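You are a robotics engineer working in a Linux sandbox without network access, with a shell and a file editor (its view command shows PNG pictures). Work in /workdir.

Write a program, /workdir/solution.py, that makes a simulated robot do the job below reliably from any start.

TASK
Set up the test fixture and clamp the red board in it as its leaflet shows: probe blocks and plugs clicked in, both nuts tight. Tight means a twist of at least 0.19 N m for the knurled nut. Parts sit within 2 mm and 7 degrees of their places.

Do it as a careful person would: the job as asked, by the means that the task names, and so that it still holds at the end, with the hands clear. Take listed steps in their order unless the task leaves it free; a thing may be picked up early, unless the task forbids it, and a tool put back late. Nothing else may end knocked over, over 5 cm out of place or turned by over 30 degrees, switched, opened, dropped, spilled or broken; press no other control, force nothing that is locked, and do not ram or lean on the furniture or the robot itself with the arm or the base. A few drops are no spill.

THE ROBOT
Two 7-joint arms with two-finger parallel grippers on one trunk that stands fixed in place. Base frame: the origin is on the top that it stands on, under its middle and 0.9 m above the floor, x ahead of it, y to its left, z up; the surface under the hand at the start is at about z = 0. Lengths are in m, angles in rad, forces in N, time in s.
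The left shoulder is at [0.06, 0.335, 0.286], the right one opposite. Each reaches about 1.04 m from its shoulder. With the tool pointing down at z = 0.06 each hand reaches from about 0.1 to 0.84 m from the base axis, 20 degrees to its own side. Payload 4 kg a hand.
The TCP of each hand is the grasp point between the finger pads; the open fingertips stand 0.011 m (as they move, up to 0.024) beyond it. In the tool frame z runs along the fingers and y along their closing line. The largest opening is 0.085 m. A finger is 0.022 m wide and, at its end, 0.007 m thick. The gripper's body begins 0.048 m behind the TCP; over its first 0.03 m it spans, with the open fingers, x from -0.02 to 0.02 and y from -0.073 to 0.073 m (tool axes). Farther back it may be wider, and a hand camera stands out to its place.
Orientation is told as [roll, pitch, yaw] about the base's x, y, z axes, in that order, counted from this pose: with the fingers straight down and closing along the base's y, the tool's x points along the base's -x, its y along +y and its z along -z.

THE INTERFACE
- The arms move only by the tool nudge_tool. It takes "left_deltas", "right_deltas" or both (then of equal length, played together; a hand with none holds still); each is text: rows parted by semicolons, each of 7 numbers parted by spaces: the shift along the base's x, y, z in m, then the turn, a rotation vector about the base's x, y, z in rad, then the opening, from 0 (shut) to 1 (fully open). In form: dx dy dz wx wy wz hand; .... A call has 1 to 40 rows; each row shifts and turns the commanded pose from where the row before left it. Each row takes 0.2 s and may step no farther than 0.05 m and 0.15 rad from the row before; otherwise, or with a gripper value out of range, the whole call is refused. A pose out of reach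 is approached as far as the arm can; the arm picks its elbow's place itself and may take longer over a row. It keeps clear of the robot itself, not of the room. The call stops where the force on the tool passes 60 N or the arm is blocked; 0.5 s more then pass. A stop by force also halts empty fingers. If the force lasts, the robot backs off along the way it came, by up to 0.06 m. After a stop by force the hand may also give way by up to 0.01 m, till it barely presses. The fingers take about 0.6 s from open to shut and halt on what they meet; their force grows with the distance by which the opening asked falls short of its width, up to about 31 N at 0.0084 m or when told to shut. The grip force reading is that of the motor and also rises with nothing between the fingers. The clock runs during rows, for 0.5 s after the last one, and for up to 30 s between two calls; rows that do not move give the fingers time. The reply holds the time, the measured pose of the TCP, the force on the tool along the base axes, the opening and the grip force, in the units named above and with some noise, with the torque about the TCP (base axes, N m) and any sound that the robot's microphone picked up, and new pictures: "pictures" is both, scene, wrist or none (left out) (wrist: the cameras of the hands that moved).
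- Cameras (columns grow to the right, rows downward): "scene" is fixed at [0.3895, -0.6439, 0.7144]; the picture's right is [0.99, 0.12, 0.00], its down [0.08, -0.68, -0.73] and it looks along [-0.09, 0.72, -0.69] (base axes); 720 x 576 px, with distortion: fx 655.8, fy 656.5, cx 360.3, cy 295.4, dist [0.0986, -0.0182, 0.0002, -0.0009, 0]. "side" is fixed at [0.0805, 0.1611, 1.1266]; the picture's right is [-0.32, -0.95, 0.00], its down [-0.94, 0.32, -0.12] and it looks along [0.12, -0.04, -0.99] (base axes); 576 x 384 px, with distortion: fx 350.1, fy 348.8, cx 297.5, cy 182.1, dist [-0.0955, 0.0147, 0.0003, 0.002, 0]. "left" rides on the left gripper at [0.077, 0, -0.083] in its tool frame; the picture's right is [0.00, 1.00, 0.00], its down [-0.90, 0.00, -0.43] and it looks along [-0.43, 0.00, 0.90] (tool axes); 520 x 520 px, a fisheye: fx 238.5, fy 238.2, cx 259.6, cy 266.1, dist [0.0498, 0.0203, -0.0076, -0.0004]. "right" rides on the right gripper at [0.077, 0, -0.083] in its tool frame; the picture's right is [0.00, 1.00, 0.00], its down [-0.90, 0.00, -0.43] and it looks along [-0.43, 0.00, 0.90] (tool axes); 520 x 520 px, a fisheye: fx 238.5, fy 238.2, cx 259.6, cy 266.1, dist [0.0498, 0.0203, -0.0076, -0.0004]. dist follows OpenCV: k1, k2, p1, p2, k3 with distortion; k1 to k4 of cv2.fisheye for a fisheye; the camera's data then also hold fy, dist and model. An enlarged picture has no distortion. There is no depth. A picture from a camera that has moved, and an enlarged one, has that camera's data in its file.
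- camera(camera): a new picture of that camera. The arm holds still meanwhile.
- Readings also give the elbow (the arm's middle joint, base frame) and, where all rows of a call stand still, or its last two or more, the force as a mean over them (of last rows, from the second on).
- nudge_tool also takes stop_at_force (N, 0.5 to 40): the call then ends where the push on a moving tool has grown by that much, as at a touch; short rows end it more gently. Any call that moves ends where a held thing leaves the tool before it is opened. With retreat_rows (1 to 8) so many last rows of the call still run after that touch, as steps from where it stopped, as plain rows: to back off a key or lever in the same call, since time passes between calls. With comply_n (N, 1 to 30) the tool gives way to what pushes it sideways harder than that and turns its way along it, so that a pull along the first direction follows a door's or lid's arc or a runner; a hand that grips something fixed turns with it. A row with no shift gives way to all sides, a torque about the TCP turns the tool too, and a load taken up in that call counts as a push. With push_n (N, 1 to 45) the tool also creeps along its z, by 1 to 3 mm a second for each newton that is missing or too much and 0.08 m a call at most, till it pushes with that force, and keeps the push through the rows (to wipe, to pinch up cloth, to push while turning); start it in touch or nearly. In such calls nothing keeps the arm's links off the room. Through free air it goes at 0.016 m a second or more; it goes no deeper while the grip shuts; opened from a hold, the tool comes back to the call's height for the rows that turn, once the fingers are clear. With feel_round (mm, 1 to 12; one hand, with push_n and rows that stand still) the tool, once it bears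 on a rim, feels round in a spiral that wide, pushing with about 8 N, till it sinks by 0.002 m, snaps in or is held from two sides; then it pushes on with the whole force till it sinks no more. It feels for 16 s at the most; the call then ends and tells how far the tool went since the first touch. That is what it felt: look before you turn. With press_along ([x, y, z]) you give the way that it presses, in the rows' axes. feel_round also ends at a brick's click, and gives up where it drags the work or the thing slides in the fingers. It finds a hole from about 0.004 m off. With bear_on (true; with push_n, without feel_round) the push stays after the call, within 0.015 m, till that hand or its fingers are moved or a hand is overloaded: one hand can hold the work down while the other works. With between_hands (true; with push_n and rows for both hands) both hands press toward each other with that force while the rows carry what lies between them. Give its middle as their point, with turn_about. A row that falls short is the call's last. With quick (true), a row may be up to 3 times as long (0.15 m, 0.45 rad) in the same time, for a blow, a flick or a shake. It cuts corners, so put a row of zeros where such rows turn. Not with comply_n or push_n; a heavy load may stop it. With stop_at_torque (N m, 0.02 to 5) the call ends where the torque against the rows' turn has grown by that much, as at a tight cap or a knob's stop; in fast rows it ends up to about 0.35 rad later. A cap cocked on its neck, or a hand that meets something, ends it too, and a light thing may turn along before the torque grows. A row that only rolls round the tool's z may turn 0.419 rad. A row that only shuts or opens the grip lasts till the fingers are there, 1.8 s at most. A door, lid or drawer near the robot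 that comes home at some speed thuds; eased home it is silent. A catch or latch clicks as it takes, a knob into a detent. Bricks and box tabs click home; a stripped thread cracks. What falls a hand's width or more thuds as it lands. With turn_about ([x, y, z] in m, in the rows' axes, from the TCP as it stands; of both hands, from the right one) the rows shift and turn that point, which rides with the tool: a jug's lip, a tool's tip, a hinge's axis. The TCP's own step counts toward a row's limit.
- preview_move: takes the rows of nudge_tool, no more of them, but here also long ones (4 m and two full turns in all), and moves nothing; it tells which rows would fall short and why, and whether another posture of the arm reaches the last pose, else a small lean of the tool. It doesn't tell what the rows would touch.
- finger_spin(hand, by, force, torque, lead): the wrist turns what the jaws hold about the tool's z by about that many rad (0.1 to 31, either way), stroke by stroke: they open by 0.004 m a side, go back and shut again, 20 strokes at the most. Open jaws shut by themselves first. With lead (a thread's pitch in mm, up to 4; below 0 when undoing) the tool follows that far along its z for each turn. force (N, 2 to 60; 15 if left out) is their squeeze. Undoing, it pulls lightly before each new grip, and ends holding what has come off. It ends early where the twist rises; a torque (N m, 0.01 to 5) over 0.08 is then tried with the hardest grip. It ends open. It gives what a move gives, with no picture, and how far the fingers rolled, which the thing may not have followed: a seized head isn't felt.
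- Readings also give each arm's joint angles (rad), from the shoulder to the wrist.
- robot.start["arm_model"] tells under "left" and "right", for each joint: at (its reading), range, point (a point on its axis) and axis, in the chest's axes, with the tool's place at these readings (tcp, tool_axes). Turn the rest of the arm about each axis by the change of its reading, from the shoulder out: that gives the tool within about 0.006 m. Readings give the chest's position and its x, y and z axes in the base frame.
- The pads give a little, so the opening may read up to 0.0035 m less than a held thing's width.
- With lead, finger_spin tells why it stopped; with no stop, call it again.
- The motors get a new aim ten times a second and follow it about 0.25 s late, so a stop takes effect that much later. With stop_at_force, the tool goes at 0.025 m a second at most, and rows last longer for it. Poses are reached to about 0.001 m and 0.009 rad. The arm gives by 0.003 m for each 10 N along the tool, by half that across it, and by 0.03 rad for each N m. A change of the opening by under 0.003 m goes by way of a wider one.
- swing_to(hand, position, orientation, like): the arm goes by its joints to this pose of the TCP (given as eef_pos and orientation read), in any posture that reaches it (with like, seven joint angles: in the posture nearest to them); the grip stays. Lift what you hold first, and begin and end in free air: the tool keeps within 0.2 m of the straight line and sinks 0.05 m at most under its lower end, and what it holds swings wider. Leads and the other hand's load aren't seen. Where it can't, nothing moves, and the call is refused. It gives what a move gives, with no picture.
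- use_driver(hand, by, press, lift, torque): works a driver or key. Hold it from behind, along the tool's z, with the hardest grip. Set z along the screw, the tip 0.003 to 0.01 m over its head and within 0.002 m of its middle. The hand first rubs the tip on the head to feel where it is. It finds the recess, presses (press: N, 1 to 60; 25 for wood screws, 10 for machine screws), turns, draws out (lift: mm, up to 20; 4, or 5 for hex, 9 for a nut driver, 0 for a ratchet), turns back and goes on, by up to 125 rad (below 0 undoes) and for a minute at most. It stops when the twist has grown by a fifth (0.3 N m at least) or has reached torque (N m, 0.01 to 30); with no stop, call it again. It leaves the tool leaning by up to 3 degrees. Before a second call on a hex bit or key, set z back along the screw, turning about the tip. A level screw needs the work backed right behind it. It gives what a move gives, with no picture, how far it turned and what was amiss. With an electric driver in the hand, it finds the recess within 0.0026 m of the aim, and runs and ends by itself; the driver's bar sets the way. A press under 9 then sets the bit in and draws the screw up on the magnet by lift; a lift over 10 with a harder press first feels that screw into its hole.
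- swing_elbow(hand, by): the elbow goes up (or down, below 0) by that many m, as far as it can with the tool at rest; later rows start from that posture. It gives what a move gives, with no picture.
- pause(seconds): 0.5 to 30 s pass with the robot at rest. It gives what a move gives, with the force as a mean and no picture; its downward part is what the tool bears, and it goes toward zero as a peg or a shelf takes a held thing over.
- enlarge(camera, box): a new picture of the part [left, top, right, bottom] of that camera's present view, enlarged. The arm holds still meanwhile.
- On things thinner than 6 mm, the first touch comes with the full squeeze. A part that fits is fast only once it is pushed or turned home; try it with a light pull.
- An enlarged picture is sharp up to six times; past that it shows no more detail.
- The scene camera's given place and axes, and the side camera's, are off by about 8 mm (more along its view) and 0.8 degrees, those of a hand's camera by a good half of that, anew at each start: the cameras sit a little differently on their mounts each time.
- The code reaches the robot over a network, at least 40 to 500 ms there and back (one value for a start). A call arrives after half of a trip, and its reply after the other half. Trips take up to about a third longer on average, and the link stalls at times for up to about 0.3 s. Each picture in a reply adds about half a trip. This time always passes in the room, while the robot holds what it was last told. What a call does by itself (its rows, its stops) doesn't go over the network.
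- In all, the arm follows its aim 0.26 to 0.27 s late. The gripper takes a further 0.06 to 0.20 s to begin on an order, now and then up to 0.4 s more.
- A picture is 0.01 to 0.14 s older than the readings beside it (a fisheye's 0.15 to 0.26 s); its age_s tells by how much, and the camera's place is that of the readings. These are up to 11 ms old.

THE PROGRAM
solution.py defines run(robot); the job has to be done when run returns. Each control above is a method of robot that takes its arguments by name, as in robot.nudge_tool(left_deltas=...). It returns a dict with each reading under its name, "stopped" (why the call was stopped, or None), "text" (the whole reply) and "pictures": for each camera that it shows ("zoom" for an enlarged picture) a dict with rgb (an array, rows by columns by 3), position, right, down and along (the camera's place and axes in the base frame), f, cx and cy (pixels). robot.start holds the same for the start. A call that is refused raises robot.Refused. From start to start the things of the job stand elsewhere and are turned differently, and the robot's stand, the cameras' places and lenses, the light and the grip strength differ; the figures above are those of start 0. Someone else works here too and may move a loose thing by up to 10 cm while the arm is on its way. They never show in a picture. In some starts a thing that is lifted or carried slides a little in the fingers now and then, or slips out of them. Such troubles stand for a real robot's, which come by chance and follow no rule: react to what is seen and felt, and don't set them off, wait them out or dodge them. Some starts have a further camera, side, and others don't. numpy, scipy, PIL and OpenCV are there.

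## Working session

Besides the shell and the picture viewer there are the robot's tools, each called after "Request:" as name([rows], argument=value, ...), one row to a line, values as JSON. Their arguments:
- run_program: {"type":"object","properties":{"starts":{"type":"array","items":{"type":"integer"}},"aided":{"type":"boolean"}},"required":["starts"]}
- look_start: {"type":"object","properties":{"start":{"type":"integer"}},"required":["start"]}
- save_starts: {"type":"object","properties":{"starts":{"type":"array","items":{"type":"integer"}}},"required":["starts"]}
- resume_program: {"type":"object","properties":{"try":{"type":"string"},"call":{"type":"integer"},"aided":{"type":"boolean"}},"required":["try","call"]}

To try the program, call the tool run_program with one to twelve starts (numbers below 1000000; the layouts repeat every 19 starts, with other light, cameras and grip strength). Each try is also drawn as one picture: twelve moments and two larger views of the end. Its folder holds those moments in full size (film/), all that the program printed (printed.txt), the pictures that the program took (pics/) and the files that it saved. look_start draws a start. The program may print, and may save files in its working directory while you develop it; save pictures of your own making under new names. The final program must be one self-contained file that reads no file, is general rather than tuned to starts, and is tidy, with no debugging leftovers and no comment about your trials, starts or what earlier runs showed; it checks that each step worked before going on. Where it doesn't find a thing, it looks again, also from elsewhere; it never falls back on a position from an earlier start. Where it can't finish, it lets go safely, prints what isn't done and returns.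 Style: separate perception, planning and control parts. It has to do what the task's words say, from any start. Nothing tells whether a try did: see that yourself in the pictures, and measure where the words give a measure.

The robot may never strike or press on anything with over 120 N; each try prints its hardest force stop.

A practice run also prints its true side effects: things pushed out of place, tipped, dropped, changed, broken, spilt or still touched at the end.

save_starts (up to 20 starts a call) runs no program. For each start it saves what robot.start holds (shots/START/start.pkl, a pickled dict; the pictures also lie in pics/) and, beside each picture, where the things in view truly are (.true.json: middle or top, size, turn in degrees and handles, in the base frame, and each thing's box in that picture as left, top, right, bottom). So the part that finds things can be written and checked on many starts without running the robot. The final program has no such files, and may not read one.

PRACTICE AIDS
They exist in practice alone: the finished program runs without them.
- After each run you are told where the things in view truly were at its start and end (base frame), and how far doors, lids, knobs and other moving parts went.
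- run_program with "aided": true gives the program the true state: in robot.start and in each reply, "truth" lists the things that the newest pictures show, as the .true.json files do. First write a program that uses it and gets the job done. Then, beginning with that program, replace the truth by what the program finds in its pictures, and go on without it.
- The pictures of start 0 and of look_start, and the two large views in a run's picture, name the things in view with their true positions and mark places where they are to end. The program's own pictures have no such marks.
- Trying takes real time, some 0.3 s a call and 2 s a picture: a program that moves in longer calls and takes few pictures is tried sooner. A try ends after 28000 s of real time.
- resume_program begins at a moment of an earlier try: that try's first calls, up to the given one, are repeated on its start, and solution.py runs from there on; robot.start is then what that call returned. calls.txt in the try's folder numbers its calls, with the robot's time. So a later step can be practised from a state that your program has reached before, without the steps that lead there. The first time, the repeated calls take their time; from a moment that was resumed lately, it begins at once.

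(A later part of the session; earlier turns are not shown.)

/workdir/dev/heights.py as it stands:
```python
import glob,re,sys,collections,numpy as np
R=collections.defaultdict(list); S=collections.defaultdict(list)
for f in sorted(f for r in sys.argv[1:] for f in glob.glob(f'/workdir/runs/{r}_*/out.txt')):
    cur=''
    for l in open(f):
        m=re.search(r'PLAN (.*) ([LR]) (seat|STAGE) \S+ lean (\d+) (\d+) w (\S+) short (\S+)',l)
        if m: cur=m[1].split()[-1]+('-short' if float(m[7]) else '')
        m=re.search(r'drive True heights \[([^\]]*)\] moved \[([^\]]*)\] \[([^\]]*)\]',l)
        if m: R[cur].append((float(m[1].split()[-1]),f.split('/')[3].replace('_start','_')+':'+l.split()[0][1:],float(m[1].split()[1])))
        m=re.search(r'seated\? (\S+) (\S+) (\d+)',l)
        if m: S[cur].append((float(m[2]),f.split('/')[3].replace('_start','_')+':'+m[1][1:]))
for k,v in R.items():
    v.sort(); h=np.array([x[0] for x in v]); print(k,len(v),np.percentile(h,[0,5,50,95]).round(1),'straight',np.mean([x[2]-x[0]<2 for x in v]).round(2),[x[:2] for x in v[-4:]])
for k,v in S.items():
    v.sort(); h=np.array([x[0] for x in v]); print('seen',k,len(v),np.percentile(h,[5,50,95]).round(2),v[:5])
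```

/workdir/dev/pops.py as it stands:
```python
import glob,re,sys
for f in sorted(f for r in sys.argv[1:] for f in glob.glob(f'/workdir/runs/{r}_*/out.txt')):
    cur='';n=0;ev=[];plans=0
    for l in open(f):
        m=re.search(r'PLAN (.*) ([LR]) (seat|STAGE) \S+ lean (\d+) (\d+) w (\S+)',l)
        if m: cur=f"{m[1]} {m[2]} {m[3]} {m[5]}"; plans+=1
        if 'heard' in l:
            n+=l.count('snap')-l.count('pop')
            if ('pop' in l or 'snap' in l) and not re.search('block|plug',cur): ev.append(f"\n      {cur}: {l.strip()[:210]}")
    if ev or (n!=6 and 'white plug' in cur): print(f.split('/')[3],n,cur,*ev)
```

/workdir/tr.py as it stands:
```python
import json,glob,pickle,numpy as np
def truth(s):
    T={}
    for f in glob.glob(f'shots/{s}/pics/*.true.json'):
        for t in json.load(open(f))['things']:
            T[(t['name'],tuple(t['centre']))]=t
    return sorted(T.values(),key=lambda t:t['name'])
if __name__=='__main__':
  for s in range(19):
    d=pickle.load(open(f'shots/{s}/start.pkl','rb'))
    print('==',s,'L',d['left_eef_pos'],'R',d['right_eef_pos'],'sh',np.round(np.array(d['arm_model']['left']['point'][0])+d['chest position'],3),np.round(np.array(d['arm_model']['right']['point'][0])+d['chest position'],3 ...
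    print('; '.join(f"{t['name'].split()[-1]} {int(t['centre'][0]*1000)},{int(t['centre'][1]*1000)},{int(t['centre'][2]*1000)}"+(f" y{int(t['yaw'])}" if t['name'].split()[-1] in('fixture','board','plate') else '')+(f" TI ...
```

```bash
cd /workdir/dev; ls ../runs | grep 030_ | tr '\n' ' '; ls ../runs/030_start209 ../runs/030_start211 2>&1 | head -8; python3 show.py '030_*' 'TROUBLE|EXCEPTION|Traceback|CATCHES|pop|thud|crack|left the tool|stopped|out of reach' | cut -c1-210; python3 pops.py 030; python3 heights.py 030 | cut -c1-170
```

```text
030_start200 030_start201 030_start202 030_start203 030_start204 030_start205 030_start206 030_start207 030_start208 030_start209 030_start210 030_start211 ../runs/030_start209:
out.txt
pics
printed.txt
solution.py
start.pkl

../runs/030_start211:
== 030_start200
[124 168s] l 5 push25 f3 [365. 431.1 63.2] F [-0.4, -0.6, 1.2] w 0.0162 went: [0.0001, 0.0001, -0.0007] | heard: snap | row 5 (left hand): SANK
[142 207s] l 5 push25 f3 [334.5 477.8 64.4] F [0.9, -0.5, 1.1] w 0.0302 went: [-0.0017, -0.0011, -0.0079] | heard: snap | row 5 (left hand): SANK
[158 239s] l 5 push25 f3 [327.1 433.8 63.9] F [0.3, -0.5, 1.0] w 0.0159 went: [-0.001, -0.0001, -0.0077] | heard: snap | row 5 (left hand): SANK
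[208 348s] l 5 push10 f3 [377.4 510.2 65.5] F [-0.9, 1.2, 0.7] w 0.0121 went: [-0.0002, -0.0016, -0.0004] | row 5 (left hand): SANK
[226 388s] l 5 push10 f3 [312.7 395.4 63.2] F [0.6, 1.1, 0.8] w 0.012 went: [-0.0004, -0.003, -0.0089] | row 5 (left hand): SANK
[260 463s] l 5 push8 f3 [345.9 545.5 75.9] F [1.0, -0.7, 0.5] w 0.0165 went: [-0.0011, 0.0001, 0.0001] | row 5 (left hand): SANK
[277 502s] l 5 push8 f3 [345.9 361.4 77.9] F [-0.4, 1.6, 0.7] w 0.0166 went: [-0.0002, -0.0005, 0.0] | row 5 (left hand): SANK
[293 537s] l 5 push8 f3 [346.2 453.8 110.9] F [0.1, 1.1, -1.4] w 0.0181 went: [-0.001, 0.0011, -0.0184] | row 5 (left hand): SANK
[316 757s] finger l 1 {'by': 31, 'lead': 1, 'torque': 0.3} [346.3 545.6 112.3] F [0.0, -0.4, 0.8] w 0.0358 fingers rolled: 8.081 | strokes: 5 | stopped: the twist at the wrist rose to the torque asked for
[333 791s] l 5 push8 f3 [344.9 361.3 117.4] F [0.0, 0.4, 1.2] w 0.0259 went: [-0.0011, -0.0022, -0.0051] | row 5 (left hand): SANK
[338 974s] finger l 1 {'by': 31, 'lead': 1, 'torque': 0.3} [346. 361.7 114.5] F [0.6, 0.7, 0.5] w 0.038 fingers rolled: 4.817 | strokes: 4 | stopped: the twist at the wrist rose to the torque asked for
[370 1061s] l 5 push25 f3 [263.6 493.6 70.7] F [0.6, -0.3, 0.5] w 0.0146 went: [0.0015, 0.0008, -0.0039] | heard: snap | row 5 (left hand): SANK
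[393 1106s] r 5 push25 f3 [261.5 415.4 69.8] F [-0.4, -0.8, 0.0] w 0.0146 went: [-0.0006, 0.0003, -0.0057] | heard: snap | row 5 (right hand): SANK
== 030_start201
[104 145s] l 5 push25 f3 [348.9 103.1 63.8] F [0.5, -0.1, 1.3] w 0.016 went: [-0.0018, 0.0002, -0.0084] | heard: snap | row 5 (left hand): SANK
[130 201s] TROUBLE the fingers missed it
[266 478s] l 5 push8 f3 [331.1 80.5 83.7] F [0.0, 0.7, 0.3] w 0.0219 went: [-0.0008, 0.0014, -0.0055] | row 5 (left hand): SANK
[302 581s] l 5 push8 f3 [327.6 -6.9 77.6] F [-0.6, -0.6, 0.8] w 0.0169 went: [0.0008, 0.0008, 0.0] | row 5 (left hand): SANK
[321 617s] l 5 push8 f3 [329.9 79.4 110.6] F [0.6, 0.7, -0.9] w 0.0179 went: [-0.001, 0.0008, -0.0075] | row 5 (left hand): SANK
[333 646s] r 10 [293.2 174.8 138.9] F [2.5, -1.2, 0.4] w 0.0 row 8 (right hand): the held thing left the tool
[333 646s] TROUBLE the right hand was stopped on its way
[364 900s] finger r 1 {'by': 31, 'lead': 1, 'torque': 0.3} [330. 172.1 114.5] F [-0.6, -0.4, -1.4] w 0.0374 fingers rolled: 8.081 | strokes: 5 | stopped: the twist at the wrist rose to the torque asked for
[381 932s] r 5 push8 f3 [329.1 -12.2 117.4] F [-0.1, -0.7, 0.1] w 0.0241 went: [-0.001, -0.0021, -0.0052] | row 5 (right hand): SANK
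[386 1130s] finger r 1 {'by': 31, 'lead': 1, 'torque': 0.3} [329.7 -12.4 111.8] F [0.2, 0.5, 0.4] w 0.0374 fingers rolled: 7.627 | strokes: 6 | stopped: the twist at the wrist rose to the torque asked for
[404 1173s] l 5 push25 f3 [246. 111.2 67.6] F [-1.2, -0.9, 0.7] w 0.0148 went: [0.0003, 0.0004, -0.0058] | heard: snap | row 5 (left hand): SANK
[420 1208s] l 5 push25 f3 [245.2 45.5 69.] F [-0.1, -0.5, 2.0] w 0.015 went: [-0.0003, -0.0014, -0.0056] | heard: snap | row 5 (left hand): SANK
== 030_start202
[100 134s] TROUBLE the fingers missed it
[127 228s] r 4 [70.7 252. 80.6] F [0.1, 1.0, 0.8] w 0.0422 right hand out of reach, approached as far as the arm can: row 1 (row 1: the arm would meet the robot's body; short by 0.007 m and 0.0 rad)
[155 294s] r 5 push25 f3 [399.2 154.2 61.5] F [-1.0, 0.9, -0.1] w 0.0158 went: [-0.0011, -0.0016, -0.008] | heard: snap | row 5 (right hand): SANK
[188 362s] r 5 push25 f3 [360.8 154.8 62.8] F [0.2, 0.6, -0.2] w 0.016 went: [-0.0006, -0.0002, -0.0008] | heard: snap | row 5 (right hand): SANK
[205 396s] r 5 push25 f3 [360.9 104.7 61.3] F [-0.8, 0.3, 1.5] w 0.0162 went: [-0.0003, -0.0022, -0.0081] | heard: snap | row 5 (right hand): SANK
[222 436s] r 5 push10 f3 [347.3 186.3 60.6] F [1.2, -0.2, -1.1] w 0.0114 went: [-0.0012, 0.0002, -0.0014] | row 5 (right hand): SANK
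[307 621s] l 5 push8 f3 [380.5 222.1 75.7] F [1.3, 0.8, 0.5] w 0.0168 went: [-0.0001, -0.0008, -0.0003] | row 5 (left hand): SANK
[325 667s] r 5 push8 f3 [379.5 37.7 77.2] F [0.4, -0.2, 1.1] w 0.0165 went: [-0.0024, -0.0004, -0.0589] | row 5 (right hand): SANK
[341 699s] r 5 push8 f3 [379.4 130.2 111.9] F [0.1, 0.0, -1.5] w 0.0183 went: [-0.0005, -0.0008, -0.0077] | row 5 (right hand): SANK
[364 925s] finger l 1 {'by': 31, 'lead': 1, 'torque': 0.3} [379.9 222.7 111.2] F [-0.3, 0.2, -0.4] w 0.0364 fingers rolled: 7.627 | strokes: 5 | stopped: the twist at the wrist rose to the torque asked for
[386 1149s] finger r 1 {'by': 31, 'lead': 1, 'torque': 0.3} [380. 38. 113.1] F [0.6, -0.3, 1.5] w 0.0368 fingers rolled: 8.081 | strokes: 5 | stopped: the twist at the wrist rose to the torque asked for
[402 1179s] r 5 push25 f3 [295. 164.4 65.7] F [-1.0, -0.9, -0.2] w 0.0154 went: [-0.0009, -0.0006, -0.0061] | heard: snap | row 5 (right hand): SANK
[418 1209s] r 5 push25 f3 [296.1 99.1 67.3] F [-0.3, 0.0, 1.4] w 0.0146 went: [0.0002, -0.0006, -0.0065] | heard: snap | row 5 (right hand): SANK
== 030_start203
[154 245s] l 5 push25 f3 [361.3 205.6 62.2] F [-0.2, -0.3, 1.2] w 0.0163 went: [-0.001, 0.002, -0.008] | heard: snap | row 5 (left hand): SANK
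[170 286s] l 5 push10 f3 [348.3 284.3 62.4] F [-0.5, -0.4, 0.3] w 0.012 went: [0.0001, -0.0015, -0.0002] | row 5 (left hand): SANK
[257 469s] r 5 push8 f3 [382. 323.2 78.] F [0.2, 0.9, 1.4] w 0.0174 went: [-0.0004, -0.0013, -0.0001] | row 5 (right hand): SANK
[274 519s] l 5 push8 f3 [380.3 139.2 76.5] F [-0.3, -0.2, 0.1] w 0.0181 went: [0.0005, 0.0007, -0.0002] | row 5 (left hand): SANK
[291 556s] l 5 push8 f3 [379.7 230.1 111.9] F [0.7, 0.1, -1.4] w 0.0179 went: [-0.0014, -0.0014, -0.0189] | row 5 (left hand): SANK
[324 804s] finger l 1 {'by': 31, 'lead': 1, 'torque': 0.3} [379.9 322. 113.3] F [-0.2, 0.1, -0.5] w 0.0372 fingers rolled: 7.191 | strokes: 5 | stopped: the twist at the wrist rose to the torque asked for
[358 1053s] finger r 1 {'by': 31, 'lead': 1, 'torque': 0.3} [380.7 138. 112.4] F [-0.1, -0.7, -0.4] w 0.0371 fingers rolled: 8.081 | strokes: 5 | stopped: the twist at the wrist rose to the torque asked for
[375 1090s] l 5 push25 f3 [299. 264.2 66.2] F [0.9, -0.5, 1.5] w 0.034 went: [0.0004, -0.0007, -0.0057] | heard: snap | row 5 (left hand): SANK
[391 1127s] l 5 push25 f3 [295.6 192.3 68.1] F [0.5, 0.8, 0.3] w 0.0148 went: [-0.0009, 0.0006, -0.0055] | heard: snap | row 5 (left hand): SANK
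== 030_start204
[105 125s] l 1 [398.8 253.7 62.4] F [0.2, 0.0, 0.0] w 0.021 heard: pop
[106 127s] TROUBLE its catch does not hold
[187 293s] TROUBLE there is no clear route for the right hand
[220 377s] l 5 push10 f3 [413. 280.5 63.5] F [0.1, 1.4, 1.2] w 0.0115 went: [-0.0011, -0.0002, 0.0] | row 5 (left hand): SANK
[270 476s] l 5 push8 f3 [380.8 322.2 76.9] F [-0.4, 0.9, 0.8] w 0.0171 went: [0.0012, 0.0005, 0.0] | row 5 (left hand): SANK
[287 518s] r 5 push8 f3 [376.5 139.5 78.8] F [0.5, 0.5, 1.5] w 0.0164 went: [-0.0005, -0.001, 0.0] | row 5 (right hand): SANK
[303 550s] r 5 push8 f3 [379.8 231.8 113.3] F [-0.4, -0.5, -1.2] w 0.0181 went: [-0.0008, -0.0003, -0.0183] | row 5 (right hand): SANK
[337 792s] finger l 1 {'by': 31, 'lead': 1, 'torque': 0.3} [379.9 321.9 114.6] F [0.7, 0.0, 0.7] w 0.0373 fingers rolled: 7.016 | strokes: 5 | stopped: the twist at the wrist rose to the torque asked for
[354 826s] l 5 push8 f3 [379.4 137.4 117.2] F [0.6, -0.2, 0.0] w 0.026 went: [-0.0007, -0.0023, -0.0051] | row 5 (left hand): SANK
[359 1007s] finger l 1 {'by': 31, 'lead': 1, 'torque': 0.3} [379.8 137.8 112.8] F [-1.0, -0.5, -0.5] w 0.0384 fingers rolled: 4.032 | strokes: 4 | stopped: the twist at the wrist rose to the torque asked for
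[376 1042s] r 5 push25 f3 [295.5 265.2 67.] F [0.0, -1.1, -0.1] w 0.0147 went: [0.0, -0.0037, -0.007] | heard: snap | row 5 (right hand): SANK
[392 1072s] r 5 push25 f3 [295.4 199.2 71.3] F [1.6, -0.2, 1.4] w 0.015 went: [0.0001, 0.0014, -0.0061] | heard: snap | row 5 (right hand): SANK
== 030_start205
[168 273s] l 5 push10 f3 [346.8 187. 63.4] F [0.2, -0.7, 0.5] w 0.0116 went: [-0.0005, -0.0005, -0.0011] | row 5 (left hand): SANK
[196 337s] r 8 [410.5 186.5 105.1] F [-0.5, -0.3, -3.1] w 0.0 row 7 (right hand): the held thing left the tool
[196 337s] TROUBLE the right hand was stopped on its way
[291 526s] r 5 push8 f3 [379.4 221.5 76.2] F [0.8, 1.3, -0.2] w 0.0168 went: [-0.0004, -0.0005, -0.0002] | row 5 (right hand): SANK
[309 565s] l 5 push8 f3 [380.3 38.4 78.3] F [0.5, 0.7, 1.0] w 0.018 went: [0.0015, 0.0009, -0.0584] | row 5 (left hand): SANK
[327 609s] l 5 push8 f3 [380. 129.7 114.1] F [-0.8, 1.3, -1.3] w 0.0179 went: [-0.0004, -0.0007, 0.0002] | row 5 (left hand): SANK
[365 858s] finger r 1 {'by': 31, 'lead': 1, 'torque': 0.3} [380.1 222.3 114.7] F [0.2, 0.4, -0.6] w 0.0388 fingers rolled: 5.393 | strokes: 4 | stopped: the twist at the wrist rose to the torque asked for
[393 921s] r 5 push8 f3 [378.9 38.9 121.2] F [0.3, -0.5, -0.1] w 0.0235 went: [-0.0016, 0.0008, -0.0052] | row 5 (right hand): SANK
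[400 935s] r 5 push8 f4 [376.3 38.3 121.4] F [0.2, -1.6, -0.3] w 0.0235 went: [-0.0015, 0.0014, -0.0052] | row 5 (right hand): SANK
[407 951s] r 5 push8 f5 [374.9 37.8 121.] F [-0.8, 0.4, 0.0] w 0.0235 went: [-0.0002, -0.0002, -0.0007] | row 5 (right hand): SANK
[408 952s] TROUBLE it does not go in
[433 1181s] finger r 1 {'by': 31, 'lead': 1, 'torque': 0.3} [373.7 35.7 113.6] F [-0.5, 0.4, 0.4] w 0.0383 fingers rolled: 7.837 | strokes: 5 | stopped: the twist at the wrist rose to the torque asked for
[450 1212s] r 5 push25 f3 [294.8 171.7 73.6] F [-0.4, -0.3, 0.4] w 0.0149 went: [0.0006, 0.001, -0.0055] | heard: snap | row 5 (right hand): SANK
[466 1242s] r 5 push25 f3 [291.9 99.1 72.4] F [1.7, -0.5, 0.9] w 0.0147 went: [-0.0002, 0.0029, -0.0065] | heard: snap | row 5 (right hand): SANK
== 030_start206
[123 164s] l 5 push25 f3 [259.4 214.3 62.9] F [-0.5, 1.0, 0.0] w 0.0301 went: [-0.0004, 0.0003, -0.0008] | heard: snap | row 5 (left hand): SANK
[156 227s] l 5 push25 f3 [293.3 216. 62.5] F [0.6, 1.1, 0.2] w 0.0301 went: [0.0, -0.0005, -0.001] | row 5 (left hand): SANK
[158 231s] l 1 [293.1 215.7 62.1] F [-0.5, 0.4, -0.9] w 0.0349 heard: pop
[159 234s] TROUBLE its catch does not hold
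[189 300s] l 5 push10 f3 [306.2 136.4 61.5] F [0.7, 0.6, 1.4] w 0.0115 went: [0.0001, 0.0021, 0.0] | row 5 (left hand): SANK
[283 490s] l 5 push8 f3 [275.2 98. 77.] F [-0.9, 0.0, 0.1] w 0.0166 went: [-0.0009, -0.0006, -0.0001] | row 5 (left hand): SANK
[300 533s] r 5 push8 f3 [266.6 284.5 77.7] F [0.0, 1.4, 0.7] w 0.0181 went: [0.0003, -0.0012, -0.0001] | row 5 (right hand): SANK
[326 598s] TROUBLE it is not where it was
[369 840s] finger l 1 {'by': 31, 'lead': 1, 'torque': 0.3} [275.4 98.4 114.3] F [0.8, 0.5, 0.2] w 0.0365 fingers rolled: 7.47 | strokes: 5 | stopped: the twist at the wrist rose to the torque asked for
[393 886s] TROUBLE it is not where it was
[434 1122s] finger r 1 {'by': 31, 'lead': 1, 'torque': 0.3} [268.1 282.8 113.] F [-0.5, 0.2, 0.1] w 0.0365 fingers rolled: 5.393 | strokes: 4 | stopped: the twist at the wrist rose to the torque asked for
[451 1150s] r 5 push25 f3 [357.2 160.3 66.1] F [-0.6, -0.9, 0.6] w 0.0148 went: [-0.0003, 0.0002, -0.0053] | heard: snap | row 5 (right hand): SANK
[469 1182s] r 5 push25 f3 [354.4 223.9 69.1] F [0.9, 0.2, 0.8] w 0.015 went: [-0.0006, 0.0004, -0.0053] | heard: snap | row 5 (right hand): SANK
== 030_start207
[137 218s] l 5 push25 f3 [363.5 254. 62.] F [1.3, -0.6, 1.0] w 0.0301 went: [-0.0018, 0.0003, -0.0083] | heard: snap | row 5 (left hand): SANK
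[169 291s] l 5 push10 f3 [351.3 282. 64.7] F [0.1, 1.0, 0.2] w 0.012 went: [-0.0004, -0.0008, -0.0001] | row 5 (left hand): SANK
[261 509s] r 4 [141.7 327.7 88.] F [-0.2, 1.0, -0.2] w 0.0267 right hand out of reach, approached as far as the arm can: row 1 (row 1: the arm would meet the robot's body; short by 0.008 m and 0.0 rad)
[262 510s] r 7 {'stop_at_force': 6} [141.7 326.6 78.7] F [-0.8, 0.0, 0.2] w 0.0267 right hand out of reach, approached as far as the arm can: row 2 (row 2: the arm would meet the robot's body; short by 0.01 m a
[262 510s] TROUBLE the fingers met something
[263 511s] r 5 [141.8 326.6 82.5] F [-0.1, -0.7, 0.2] w 0.0267 right hand out of reach, approached as far as the arm can: row 1 (row 1: the arm would meet the robot's body; short by 0.014 m and 0.0 rad)
[276 542s] r 5 push8 f3 [388.7 131.8 78.7] F [-1.1, -0.8, 0.5] w 0.0167 went: [0.0012, -0.001, -0.0472] | row 5 (right hand): SANK
[292 573s] r 5 push8 f3 [379.8 230.7 112.7] F [-0.1, 0.3, -1.5] w 0.0182 went: [0.0, -0.0009, -0.0076] | row 5 (right hand): SANK
[314 791s] finger l 1 {'by': 31, 'lead': 1, 'torque': 0.3} [379.7 322. 112.7] F [-0.6, 0.2, 0.3] w 0.0371 fingers rolled: 7.191 | strokes: 5 | stopped: the twist at the wrist rose to the torque asked for
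[337 1006s] finger l 1 {'by': 31, 'lead': 1, 'torque': 0.3} [379.4 138.2 113.7] F [0.0, 0.0, -0.1] w 0.0361 fingers rolled: 4.485 | strokes: 4 | stopped: the twist at the wrist rose to the torque asked for
[354 1041s] r 5 push25 f3 [295.5 264. 67.7] F [1.0, -1.0, 1.0] w 0.0148 went: [0.0, -0.001, -0.0059] | heard: snap | row 5 (right hand): SANK
[370 1071s] r 5 push25 f3 [295.2 196.5 67.] F [0.8, 1.1, 0.6] w 0.015 went: [-0.0002, -0.0005, -0.0057] | heard: snap | row 5 (right hand): SANK
== 030_start208
[104 158s] l 5 push25 f3 [299.4 456.6 64.4] F [-0.7, -1.7, 1.6] w 0.016 went: [0.0005, -0.0006, -0.0008] | heard: snap | row 5 (left hand): SANK
[121 192s] l 1 [301.3 405.8 62.3] F [-1.1, 0.2, 0.7] w 0.035 heard: pop
[122 194s] TROUBLE its catch does not hold
[147 254s] l 5 push25 f3 [261. 459. 64.3] F [-0.2, -0.4, 1.9] w 0.0159 went: [-0.0002, -0.0019, -0.008] | heard: snap | row 5 (left hand): SANK
[163 291s] l 5 push25 f3 [265.2 405.8 63.8] F [0.6, 0.4, 0.7] w 0.0302 went: [-0.0023, -0.001, -0.0081] | heard: snap | row 5 (left hand): SANK
[179 335s] l 5 push10 f3 [250.7 482.5 65.2] F [-0.7, 1.1, 1.1] w 0.0119 went: [-0.0002, -0.001, -0.0001] | row 5 (left hand): SANK
[196 379s] l 5 push10 f3 [312.9 373.6 65.5] F [-1.5, 0.6, 1.8] w 0.0122 went: [0.0013, -0.0004, 0.0] | row 5 (left hand): SANK
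[212 420s] l 5 push10 f3 [312. 488. 62.7] F [1.1, -0.3, 1.1] w 0.0119 went: [-0.0004, 0.0012, 0.0] | row 5 (left hand): SANK
[280 584s] l 5 push8 f3 [282.2 518.2 78.1] F [-0.2, 0.2, -0.2] w 0.0178 went: [0.0011, 0.0002, -0.0002] | row 5 (left hand): SANK
[296 627s] l 5 push8 f3 [279. 338.8 79.4] F [-1.0, 0.0, 0.1] w 0.0175 went: [-0.0003, 0.0009, -0.0001] | row 5 (left hand): SANK
[313 670s] l 5 push8 f3 [279.5 433.2 112.8] F [0.0, 0.9, -2.3] w 0.0178 went: [-0.0005, -0.0015, -0.0193] | row 5 (left hand): SANK
[334 888s] finger l 1 {'by': 31, 'lead': 1, 'torque': 0.3} [279.7 521.9 112.7] F [0.5, -0.4, 1.0] w 0.037 fingers rolled: 7.645 | strokes: 5 | stopped: the twist at the wrist rose to the torque asked for
[356 1102s] finger l 1 {'by': 31, 'lead': 1, 'torque': 0.3} [280.4 337.6 116.7] F [0.9, -0.2, -0.4] w 0.037 fingers rolled: 4.939 | strokes: 4 | stopped: the twist at the wrist rose to the torque asked for
[373 1142s] l 5 push25 f3 [210.3 463.6 66.2] F [-0.1, -1.0, 0.5] w 0.0341 went: [0.001, -0.0005, -0.0059] | heard: snap | row 5 (left hand): SANK
[394 1191s] r 5 push25 f3 [196.1 390.3 69.7] F [-0.3, -0.3, 1.0] w 0.0148 went: [0.0004, -0.0004, -0.0068] | heard: snap | row 5 (right hand): SANK
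== 030_start209
== 030_start210
[106 123s] l 5 push25 f3 [347.9 220.2 61.] F [0.5, -0.1, 0.5] w 0.0302 went: [-0.001, -0.0005, -0.0008] | heard: snap | row 5 (left hand): SANK
[122 151s] l 5 push25 f3 [344. 173.4 64.7] F [0.5, -0.5, 0.8] w 0.0162 went: [-0.0005, -0.0009, -0.0077] | heard: snap | row 5 (left hand): SANK
[146 228s] TROUBLE it is not where it was
[183 313s] l 5 push25 f3 [306.2 176.3 61.3] F [0.7, -0.2, 0.9] w 0.0296 went: [-0.002, 0.0013, -0.0079] | row 5 (left hand): SANK
[202 355s] l 5 push10 f3 [299.5 254.5 63.3] F [0.2, 0.6, 1.1] w 0.0122 went: [-0.0008, -0.0008, 0.0] | row 5 (left hand): SANK
[237 447s] l 5 push10 f3 [366.2 254.4 64.8] F [-0.2, -1.2, 0.4] w 0.0123 went: [0.0001, -0.0016, -0.0089] | row 5 (left hand): SANK
[254 484s] l 5 push10 f3 [290.4 144.1 63.2] F [1.0, 0.8, 0.3] w 0.012 went: [0.0003, -0.0012, 0.0001] | row 5 (left hand): SANK
[291 562s] r 5 push8 f3 [333.6 289.5 77.4] F [-0.4, 0.6, 0.8] w 0.0182 went: [-0.0003, -0.0007, -0.0001] | row 5 (right hand): SANK
[307 600s] r 5 push8 f3 [318.5 106.7 76.6] F [-0.8, -0.6, 1.2] w 0.0178 went: [0.0011, -0.0001, -0.0001] | row 5 (right hand): SANK
[323 634s] r 5 push8 f3 [325.6 199.4 112.5] F [1.0, 0.5, -2.9] w 0.018 went: [-0.0025, -0.0025, -0.0189] | row 5 (right hand): SANK
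[346 854s] finger r 1 {'by': 31, 'lead': 1, 'torque': 0.3} [334.7 290.1 114.7] F [0.2, -0.4, -0.3] w 0.0373 fingers rolled: 8.535 | strokes: 5 | stopped: the twist at the wrist rose to the torque asked for
[370 1070s] finger l 1 {'by': 31, 'lead': 1, 'torque': 0.3} [318.4 106.5 114.4] F [-0.1, -0.4, -1.1] w 0.0365 fingers rolled: 7.191 | strokes: 5 | stopped: the twist at the wrist rose to the torque asked for
[388 1110s] r 5 push25 f3 [246.8 239.5 70.] F [0.3, -0.2, 0.0] w 0.0146 went: [0.0007, -0.0031, -0.0052] | heard: snap | row 5 (right hand): SANK
[404 1141s] r 5 push25 f3 [243. 169.3 66.9] F [0.0, 1.7, -0.2] w 0.0338 went: [0.0, -0.0019, -0.0049] | heard: snap | row 5 (right hand): SANK
== 030_start211
block 43 [-2.1 -1.1 -0.4  0.6] straight 0.56 [(0.2, '030_208:131'), (0.6, '030_201:104'), (0.7, '030_204:116'), (1.7, '030_210:122')]
pin 20 [-1.6 -1.5 -0.1  0.2] straight 0.55 [(0.2, '030_200:192'), (0.2, '030_206:208'), (0.2, '030_208:179'), (0.8, '030_201:214')]
post 20 [-0.4 -0.3 -0.1  0.4] straight 0.65 [(0.1, '030_210:237'), (0.3, '030_203:223'), (0.4, '030_204:220'), (0.8, '030_201:246')]
board 10 [-0.6 -0.6  0.2  1.6] straight 0.8 [(0.5, '030_210:273'), (1.4, '030_204:254'), (1.5, '030_205:275'), (1.7, '030_201:266')]
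sleeve 20 [-0.6 -0.5 -0.2  0.1] straight 0.0 [(0.0, '030_205:309'), (0.1, '030_200:260'), (0.1, '030_201:302'), (0.2, '030_204:287')]
plate 10 [-1.1 -1.   0.   0.2] straight 0.0 [(0.1, '030_210:323'), (0.2, '030_200:293'), (0.2, '030_204:303'), (0.2, '030_205:327')]
nut 20 [5.1 5.1 5.3 5.6] straight 0.85 [(5.5, '030_208:351'), (5.6, '030_204:332'), (5.6, '030_210:365'), (5.8, '030_202:359')]
plug 20 [-2.6 -1.2 -0.   2.8] straight 0.0 [(2.0, '030_200:370'), (2.7, '030_204:392'), (2.8, '030_201:420'), (3.3, '030_205:466')]
post-short 1 [-2.7 -2.7 -2.7 -2.7] straight 1.0 [(-2.7, '030_205:231')]
seen block 43 [0.8  0.87 0.9 ] [(0.71, '030_206:010'), (0.77, '030_204:005'), (0.8, '030_208:013'), (0.81, '030_208:010'), (0.82, '030_200:015')]
seen pin 20 [0.48 0.6  0.72] [(0.47, '030_202:033'), (0.48, '030_200:030'), (0.52, '030_201:026'), (0.52, '030_201:031'), (0.54, '030_200:025')]
seen post 21 [0.63 0.74 0.85] [(0.63, '030_200:040'), (0.63, '030_203:040'), (0.63, '030_210:041'), (0.69, '030_202:038'), (0.69, '030_202:043')]
seen board 10 [0.61 0.7  0.72] [(0.61, '030_200:045'), (0.61, '030_208:050'), (0.62, '030_207:045'), (0.69, '030_202:048'), (0.69, '030_203:045')]
seen sleeve 21 [0.67 0.82 0.85] [(0.0, '030_201:051'), (0.67, '030_200:050'), (0.73, '030_208:055'), (0.75, '030_200:055'), (0.76, '030_206:058')]
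seen plate 10 [0.5  0.55 0.63] [(0.49, '030_202:063'), (0.52, '030_200:060'), (0.55, '030_203:060'), (0.55, '030_204:063'), (0.55, '030_207:061')]
seen nut 20 [0.61 0.69 0.71] [(0.61, '030_200:065'), (0.61, '030_207:066'), (0.64, '030_202:068'), (0.64, '030_208:070'), (0.66, '030_203:066')]
seen plug 27 [0.39 0.53 0.64] [(0.38, '030_201:084'), (0.38, '030_205:094'), (0.4, '030_208:080'), (0.41, '030_200:084'), (0.43, '030_202:083')]
```

```bash
cd /workdir/runs; tail -3 030_start209/out.txt | cut -c1-200; cat 030_start209/printed.txt | tail -5; ls 030_start209/pics | wc -l; ls -l --time-style=full-iso 030_start209 | cut -c30-; free -m | head -2; cd ../dev; python3 show.py 030_start205 386 412 | grep -v 'fixture v' | cut -c1-190; python3 show.py 030_start202 92 135 | cut -c1-170;  python3 show.py 030_start204 183 192 | cut -c1-170
```

```text
[69 51s] calib [(array([ 2. , -3.4,  0.1]), array([-3.1, -2.7, -4. ])), (array([0.5, 1.4, 7.2]), array([ 3. , -9.8, -3. ]))] [ 7.  -4.9  0. ] [ 0.   0.  -0.1] n 7
128

163 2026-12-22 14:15:08.461758742 +0000 out.txt
096 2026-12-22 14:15:05.935050729 +0000 pics
  0 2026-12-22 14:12:19.281222442 +0000 printed.txt
676 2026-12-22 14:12:18.633398211 +0000 solution.py
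589 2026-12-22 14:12:19.812072480 +0000 start.pkl
               total        used        free      shared  buff/cache   available
Mem:            3984         377        3230          13         610        3607
== 030_start205
[387 901s] took w 23.5 of 26.0 [-0.7 0 0.2]
[390 905s] held v075 0.65 54 [1.5 0.2 0.1] [0 0.8 0]
[393 921s] r 5 push8 f3 [378.9 38.9 121.2] F [0.3, -0.5, -0.1] w 0.0235 went: [-0.0016, 0.0008, -0.0052] | row 5 (right hand): SANK
[393 921s] drive False heights [13.9 13.1 7.8] moved [-1.2 0.8 -6.1] [-0.2 0.1 -0.3]
[397 925s] held v077 0.62 54 [0.1 -0.1 0.1] [0 0.7 0]
[400 935s] r 5 push8 f4 [376.3 38.3 121.4] F [0.2, -1.6, -0.3] w 0.0235 went: [-0.0015, 0.0014, -0.0052] | row 5 (right hand): SANK
[400 935s] drive False heights [14.4 13. 7.8] moved [-1.5 1.4 -6.6] [-0.2 0 -0.1]
[404 939s] held v079 0.64 54 [0.3 0.2 0.1] [0 1.5 0]
[407 951s] r 5 push8 f5 [374.9 37.8 121.] F [-0.8, 0.4, 0.0] w 0.0235 went: [-0.0002, -0.0002, -0.0007] | row 5 (right hand): SANK
[407 951s] drive False heights [14. 7.8 7.3] moved [-0.2 0.3 -6.7] [0.7 -0.6 -0.6]
[408 952s] TROUBLE it does not go in
== 030_start202
[93 109s] calib [(([-4.3, -1.5, 11.6]), ([0.2, -11.5, -5.7]))] [0.4 -0.7 0] [0 0 -0.1] n 5
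[93 109s] PLAN red probe block R seat 0.32 lean 0 0 w 15.8 short 0 real 1520
[97 126s] confirm v001 0.84 [-0.1 -1.2 0] [0 0 -0.2] at [169.1 256. 11.6] tilt 0
[100 134s] TROUBLE the fingers missed it
[120 180s] NOTE red-block:0.64 n 1 lost []
[120 180s] PLAN red probe block R STAGE 3.2 lean 27 27 w 33.6 short 0 real 1636
[126 225s] confirm v002 0.65 [0.2 -1.3 0] [0 0 0.] at [70.3 256.2 11.6] tilt 0
[127 228s] r 4 [70.7 252. 80.6] F [0.1, 1.0, 0.8] w 0.0422 right hand out of reach, approached as far as the arm can: row 1 (row 1: the arm would meet the robot's body; s
[130 234s] took w 34.0 of 33.6 [-0.1 0 0]
[135 248s] again red probe block
[135 248s] PLAN red probe block R seat 0.25 lean 0 0 w 15.8 short 0 real 1685
== 030_start204
[185 288s] fixture v027 0.68 203 [0.7 -0.3 0] [0 0 0.4]
[185 288s] seated? v028 0.54 96 [-0.6 0 0] [0. 0.1 0]
[185 288s] SEATED front locating pin
[185 288s] PLAN back locating pin R seat 1.11 lean 27 27 w 12.0 short 0 real 1788
[187 293s] TROUBLE there is no clear route for the right hand
[189 301s] PLAN back locating pin R seat 1.11 lean 27 27 w 12.0 short 0 real 1800
```

```bash
cd /workdir; dmesg 2>/dev/null | grep -i -E 'oom|killed process' | tail -5 | cut -c1-250; for s in runs/030_*; do echo -n "$(basename $s) $(stat -c %y $s/start.pkl 2>/dev/null | cut -c12-19) $(stat -c %y $s/out.txt 2>/dev/null | cut -c12-19); "; done; echo; cat dev/svy.py | head -40; cat dev/lib.py
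```

```text
030_start200 14:11:57 15:03:39; 030_start201 14:12:21 15:02:20; 030_start202 14:11:55 15:00:40; 030_start203 14:12:19 15:00:18; 030_start204 14:12:21 14:59:07; 030_start205 14:12:48 15:03:49; 030_start206 14:12:44 15:02:51; 030_start207 14:11:57 14:57:58; 030_start208 14:12:48 15:04:10; 030_start209 14:12:19 14:15:08; 030_start210 14:11:55 14:59:48; 030_start211 14:12:44 14:15:24; 
"""loads collected survey pictures (development only)"""
from lib import *
import pickle,glob,time
from tr import truth
np.set_printoptions(precision=2,suppress=True,linewidth=200)
def mm(v): return np.round(np.asarray(v)*1000,1)
def dpose(a,b): return f"{mm(a[:3,3]-b[:3,3])} {np.round(np.degrees(turn_vector(a[:3,:3]@b[:3,:3].T)),1)}"
def unpack(d):
    g=d['given']; pic=dict(position=g[:3,3],right=g[:3,0],down=g[:3,1],along=g[:3,2],f=d['focal'][0],fy=d['focal'][1],cx=d['centre'][0],cy=d['centre'][1],rgb=cv2.imdecode(d['png'],1))
    if d['fisheye'] is not None: pic.update(model='fisheye',dist=d['fisheye'])
    return View(pic,cover=[(Shape(boxes=b/MM,rounds=r/MM,pitch=50),p) for b,r,p in d['cover']],white=d['white'])
def load(s):
    d=pickle.load(open(sorted(glob.glob(f'/workdir/runs/*_start{s}/survey.pkl'))[-1],'rb'))
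    d['shots']=[(side,unpack(w),[unpack(t) for t in ts],unpack(f)) for side,w,ts,f in d['shots']]
    return d
def true_fixture(s):
    F=[t for t in truth(s%19) if 'fixture' in t['name']][0]; return frame([*F['centre'][:2],0],turn(Z*np.radians(F['yaw'])))
def prepared(s):
    import os
    f=f'/workdir/dev/prep/{s}.pkl'; d=load(s)
    if not os.path.exists(f):
        os.makedirs('/workdir/dev/prep',exist_ok=True)
        pickle.dump(calibrate([[x[3] for x in d['shots'] if x[0]==side] for side in('left','right')],d['fixture']),open(f,'wb'))
    mounts,d['fixture'],d['n']=pickle.load(open(f,'rb')); d['mounts']=mounts
    for side,w,ts,f in d['shots']:
        for v in (w,*ts,f): v.pose=v.given@mounts[side=='right']
    for x in d['shots']: x[1].white=bench_white(x[1].rgb)
    d['area']=WORK_AREA+d['fixture'][1,3]*Y
    return d
KN={'plug':PLUG,'nut':NUT,'pin':PIN,'plate':PLATE,'block':BLOCK,'board':BOARD,'sleeve':SLEEVE,'post':POST}
def overheads(d): d['chart']=Chart(*d['area'],0.7*MM); return [overhead(x[1],x[2],d['chart']) for x in d['shots']]
KNAME={v:k for k,v in KN.items()}
def body_of(d): return [(MAST,np.eye(4))]+[(OTHER_BASE,frame(sh*[1,1,0])) for sh in d['shoulders']]
def judge(s,sightings):
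    T=[t for t in truth(s%19) if 'fixture' not in t['name']]; out=[]; low=(9,''); plug=False
    for score,kind,colour,pose in sightings:
        m=apply(pose,kind.shape.middle); c=[t for t in T if np.linalg.norm(m[:2]-t['centre'][:2])<0.012]
        ok=c and KN[c[0]['name'].split()[-1]] is kind
        if ok:
            t=c[0]; T.remove(t); e=mm(m-t['centre']); dy=(np.degrees(heading(pose[:3,0]))-t['yaw']+180/kind.yaws)%(360/kind.yaws)-180/kind.yaws if not kind.round else 0
"""loads the src files into one namespace (development only)"""
import glob,sys
sys.path[:0]=['/workdir/dev','/workdir']
for _f in sorted(glob.glob('/workdir/src/*.py')): exec(compile(open(_f).read(),_f,'exec'))
```

```bash
cd /workdir; ls; cat build.sh; wc -l src/*.py; grep -n "kind.entry - kind.thread" src/*.py; free -m; nproc
```

```text
__pycache__
bak
build.sh
dev
exp.sh
pics
runs
shots
solution.py
src
start0
tr.py
#!/bin/bash
# build.sh [dev [checkpoint]]: concatenates src to solution.py; with dev, appends the development hooks
cd /workdir
cat src/*.py > solution.py
if [ "$1" = dev ]; then printf '\n\nRESUME = "%s"\nexec(open("/workdir/dev/hooks.py").read())\n' "$2" >> solution.py; fi
python3 -c "import ast;ast.parse(open('solution.py').read())"
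   184 src/a_base.py
   182 src/b_things.py
   241 src/c_view.py
   290 src/d_find.py
   136 src/d_search.py
   581 src/e_plan.py
   175 src/f_control.py
   402 src/g_job.py
  2191 total
src/g_job.py:259:        sunk = height() < min((kind.entry - kind.thread) / 3, 5)
               total        used        free      shared  buff/cache   available
Mem:            3984         371        3240          13         606        3613
Swap:              0           0           0
2
```

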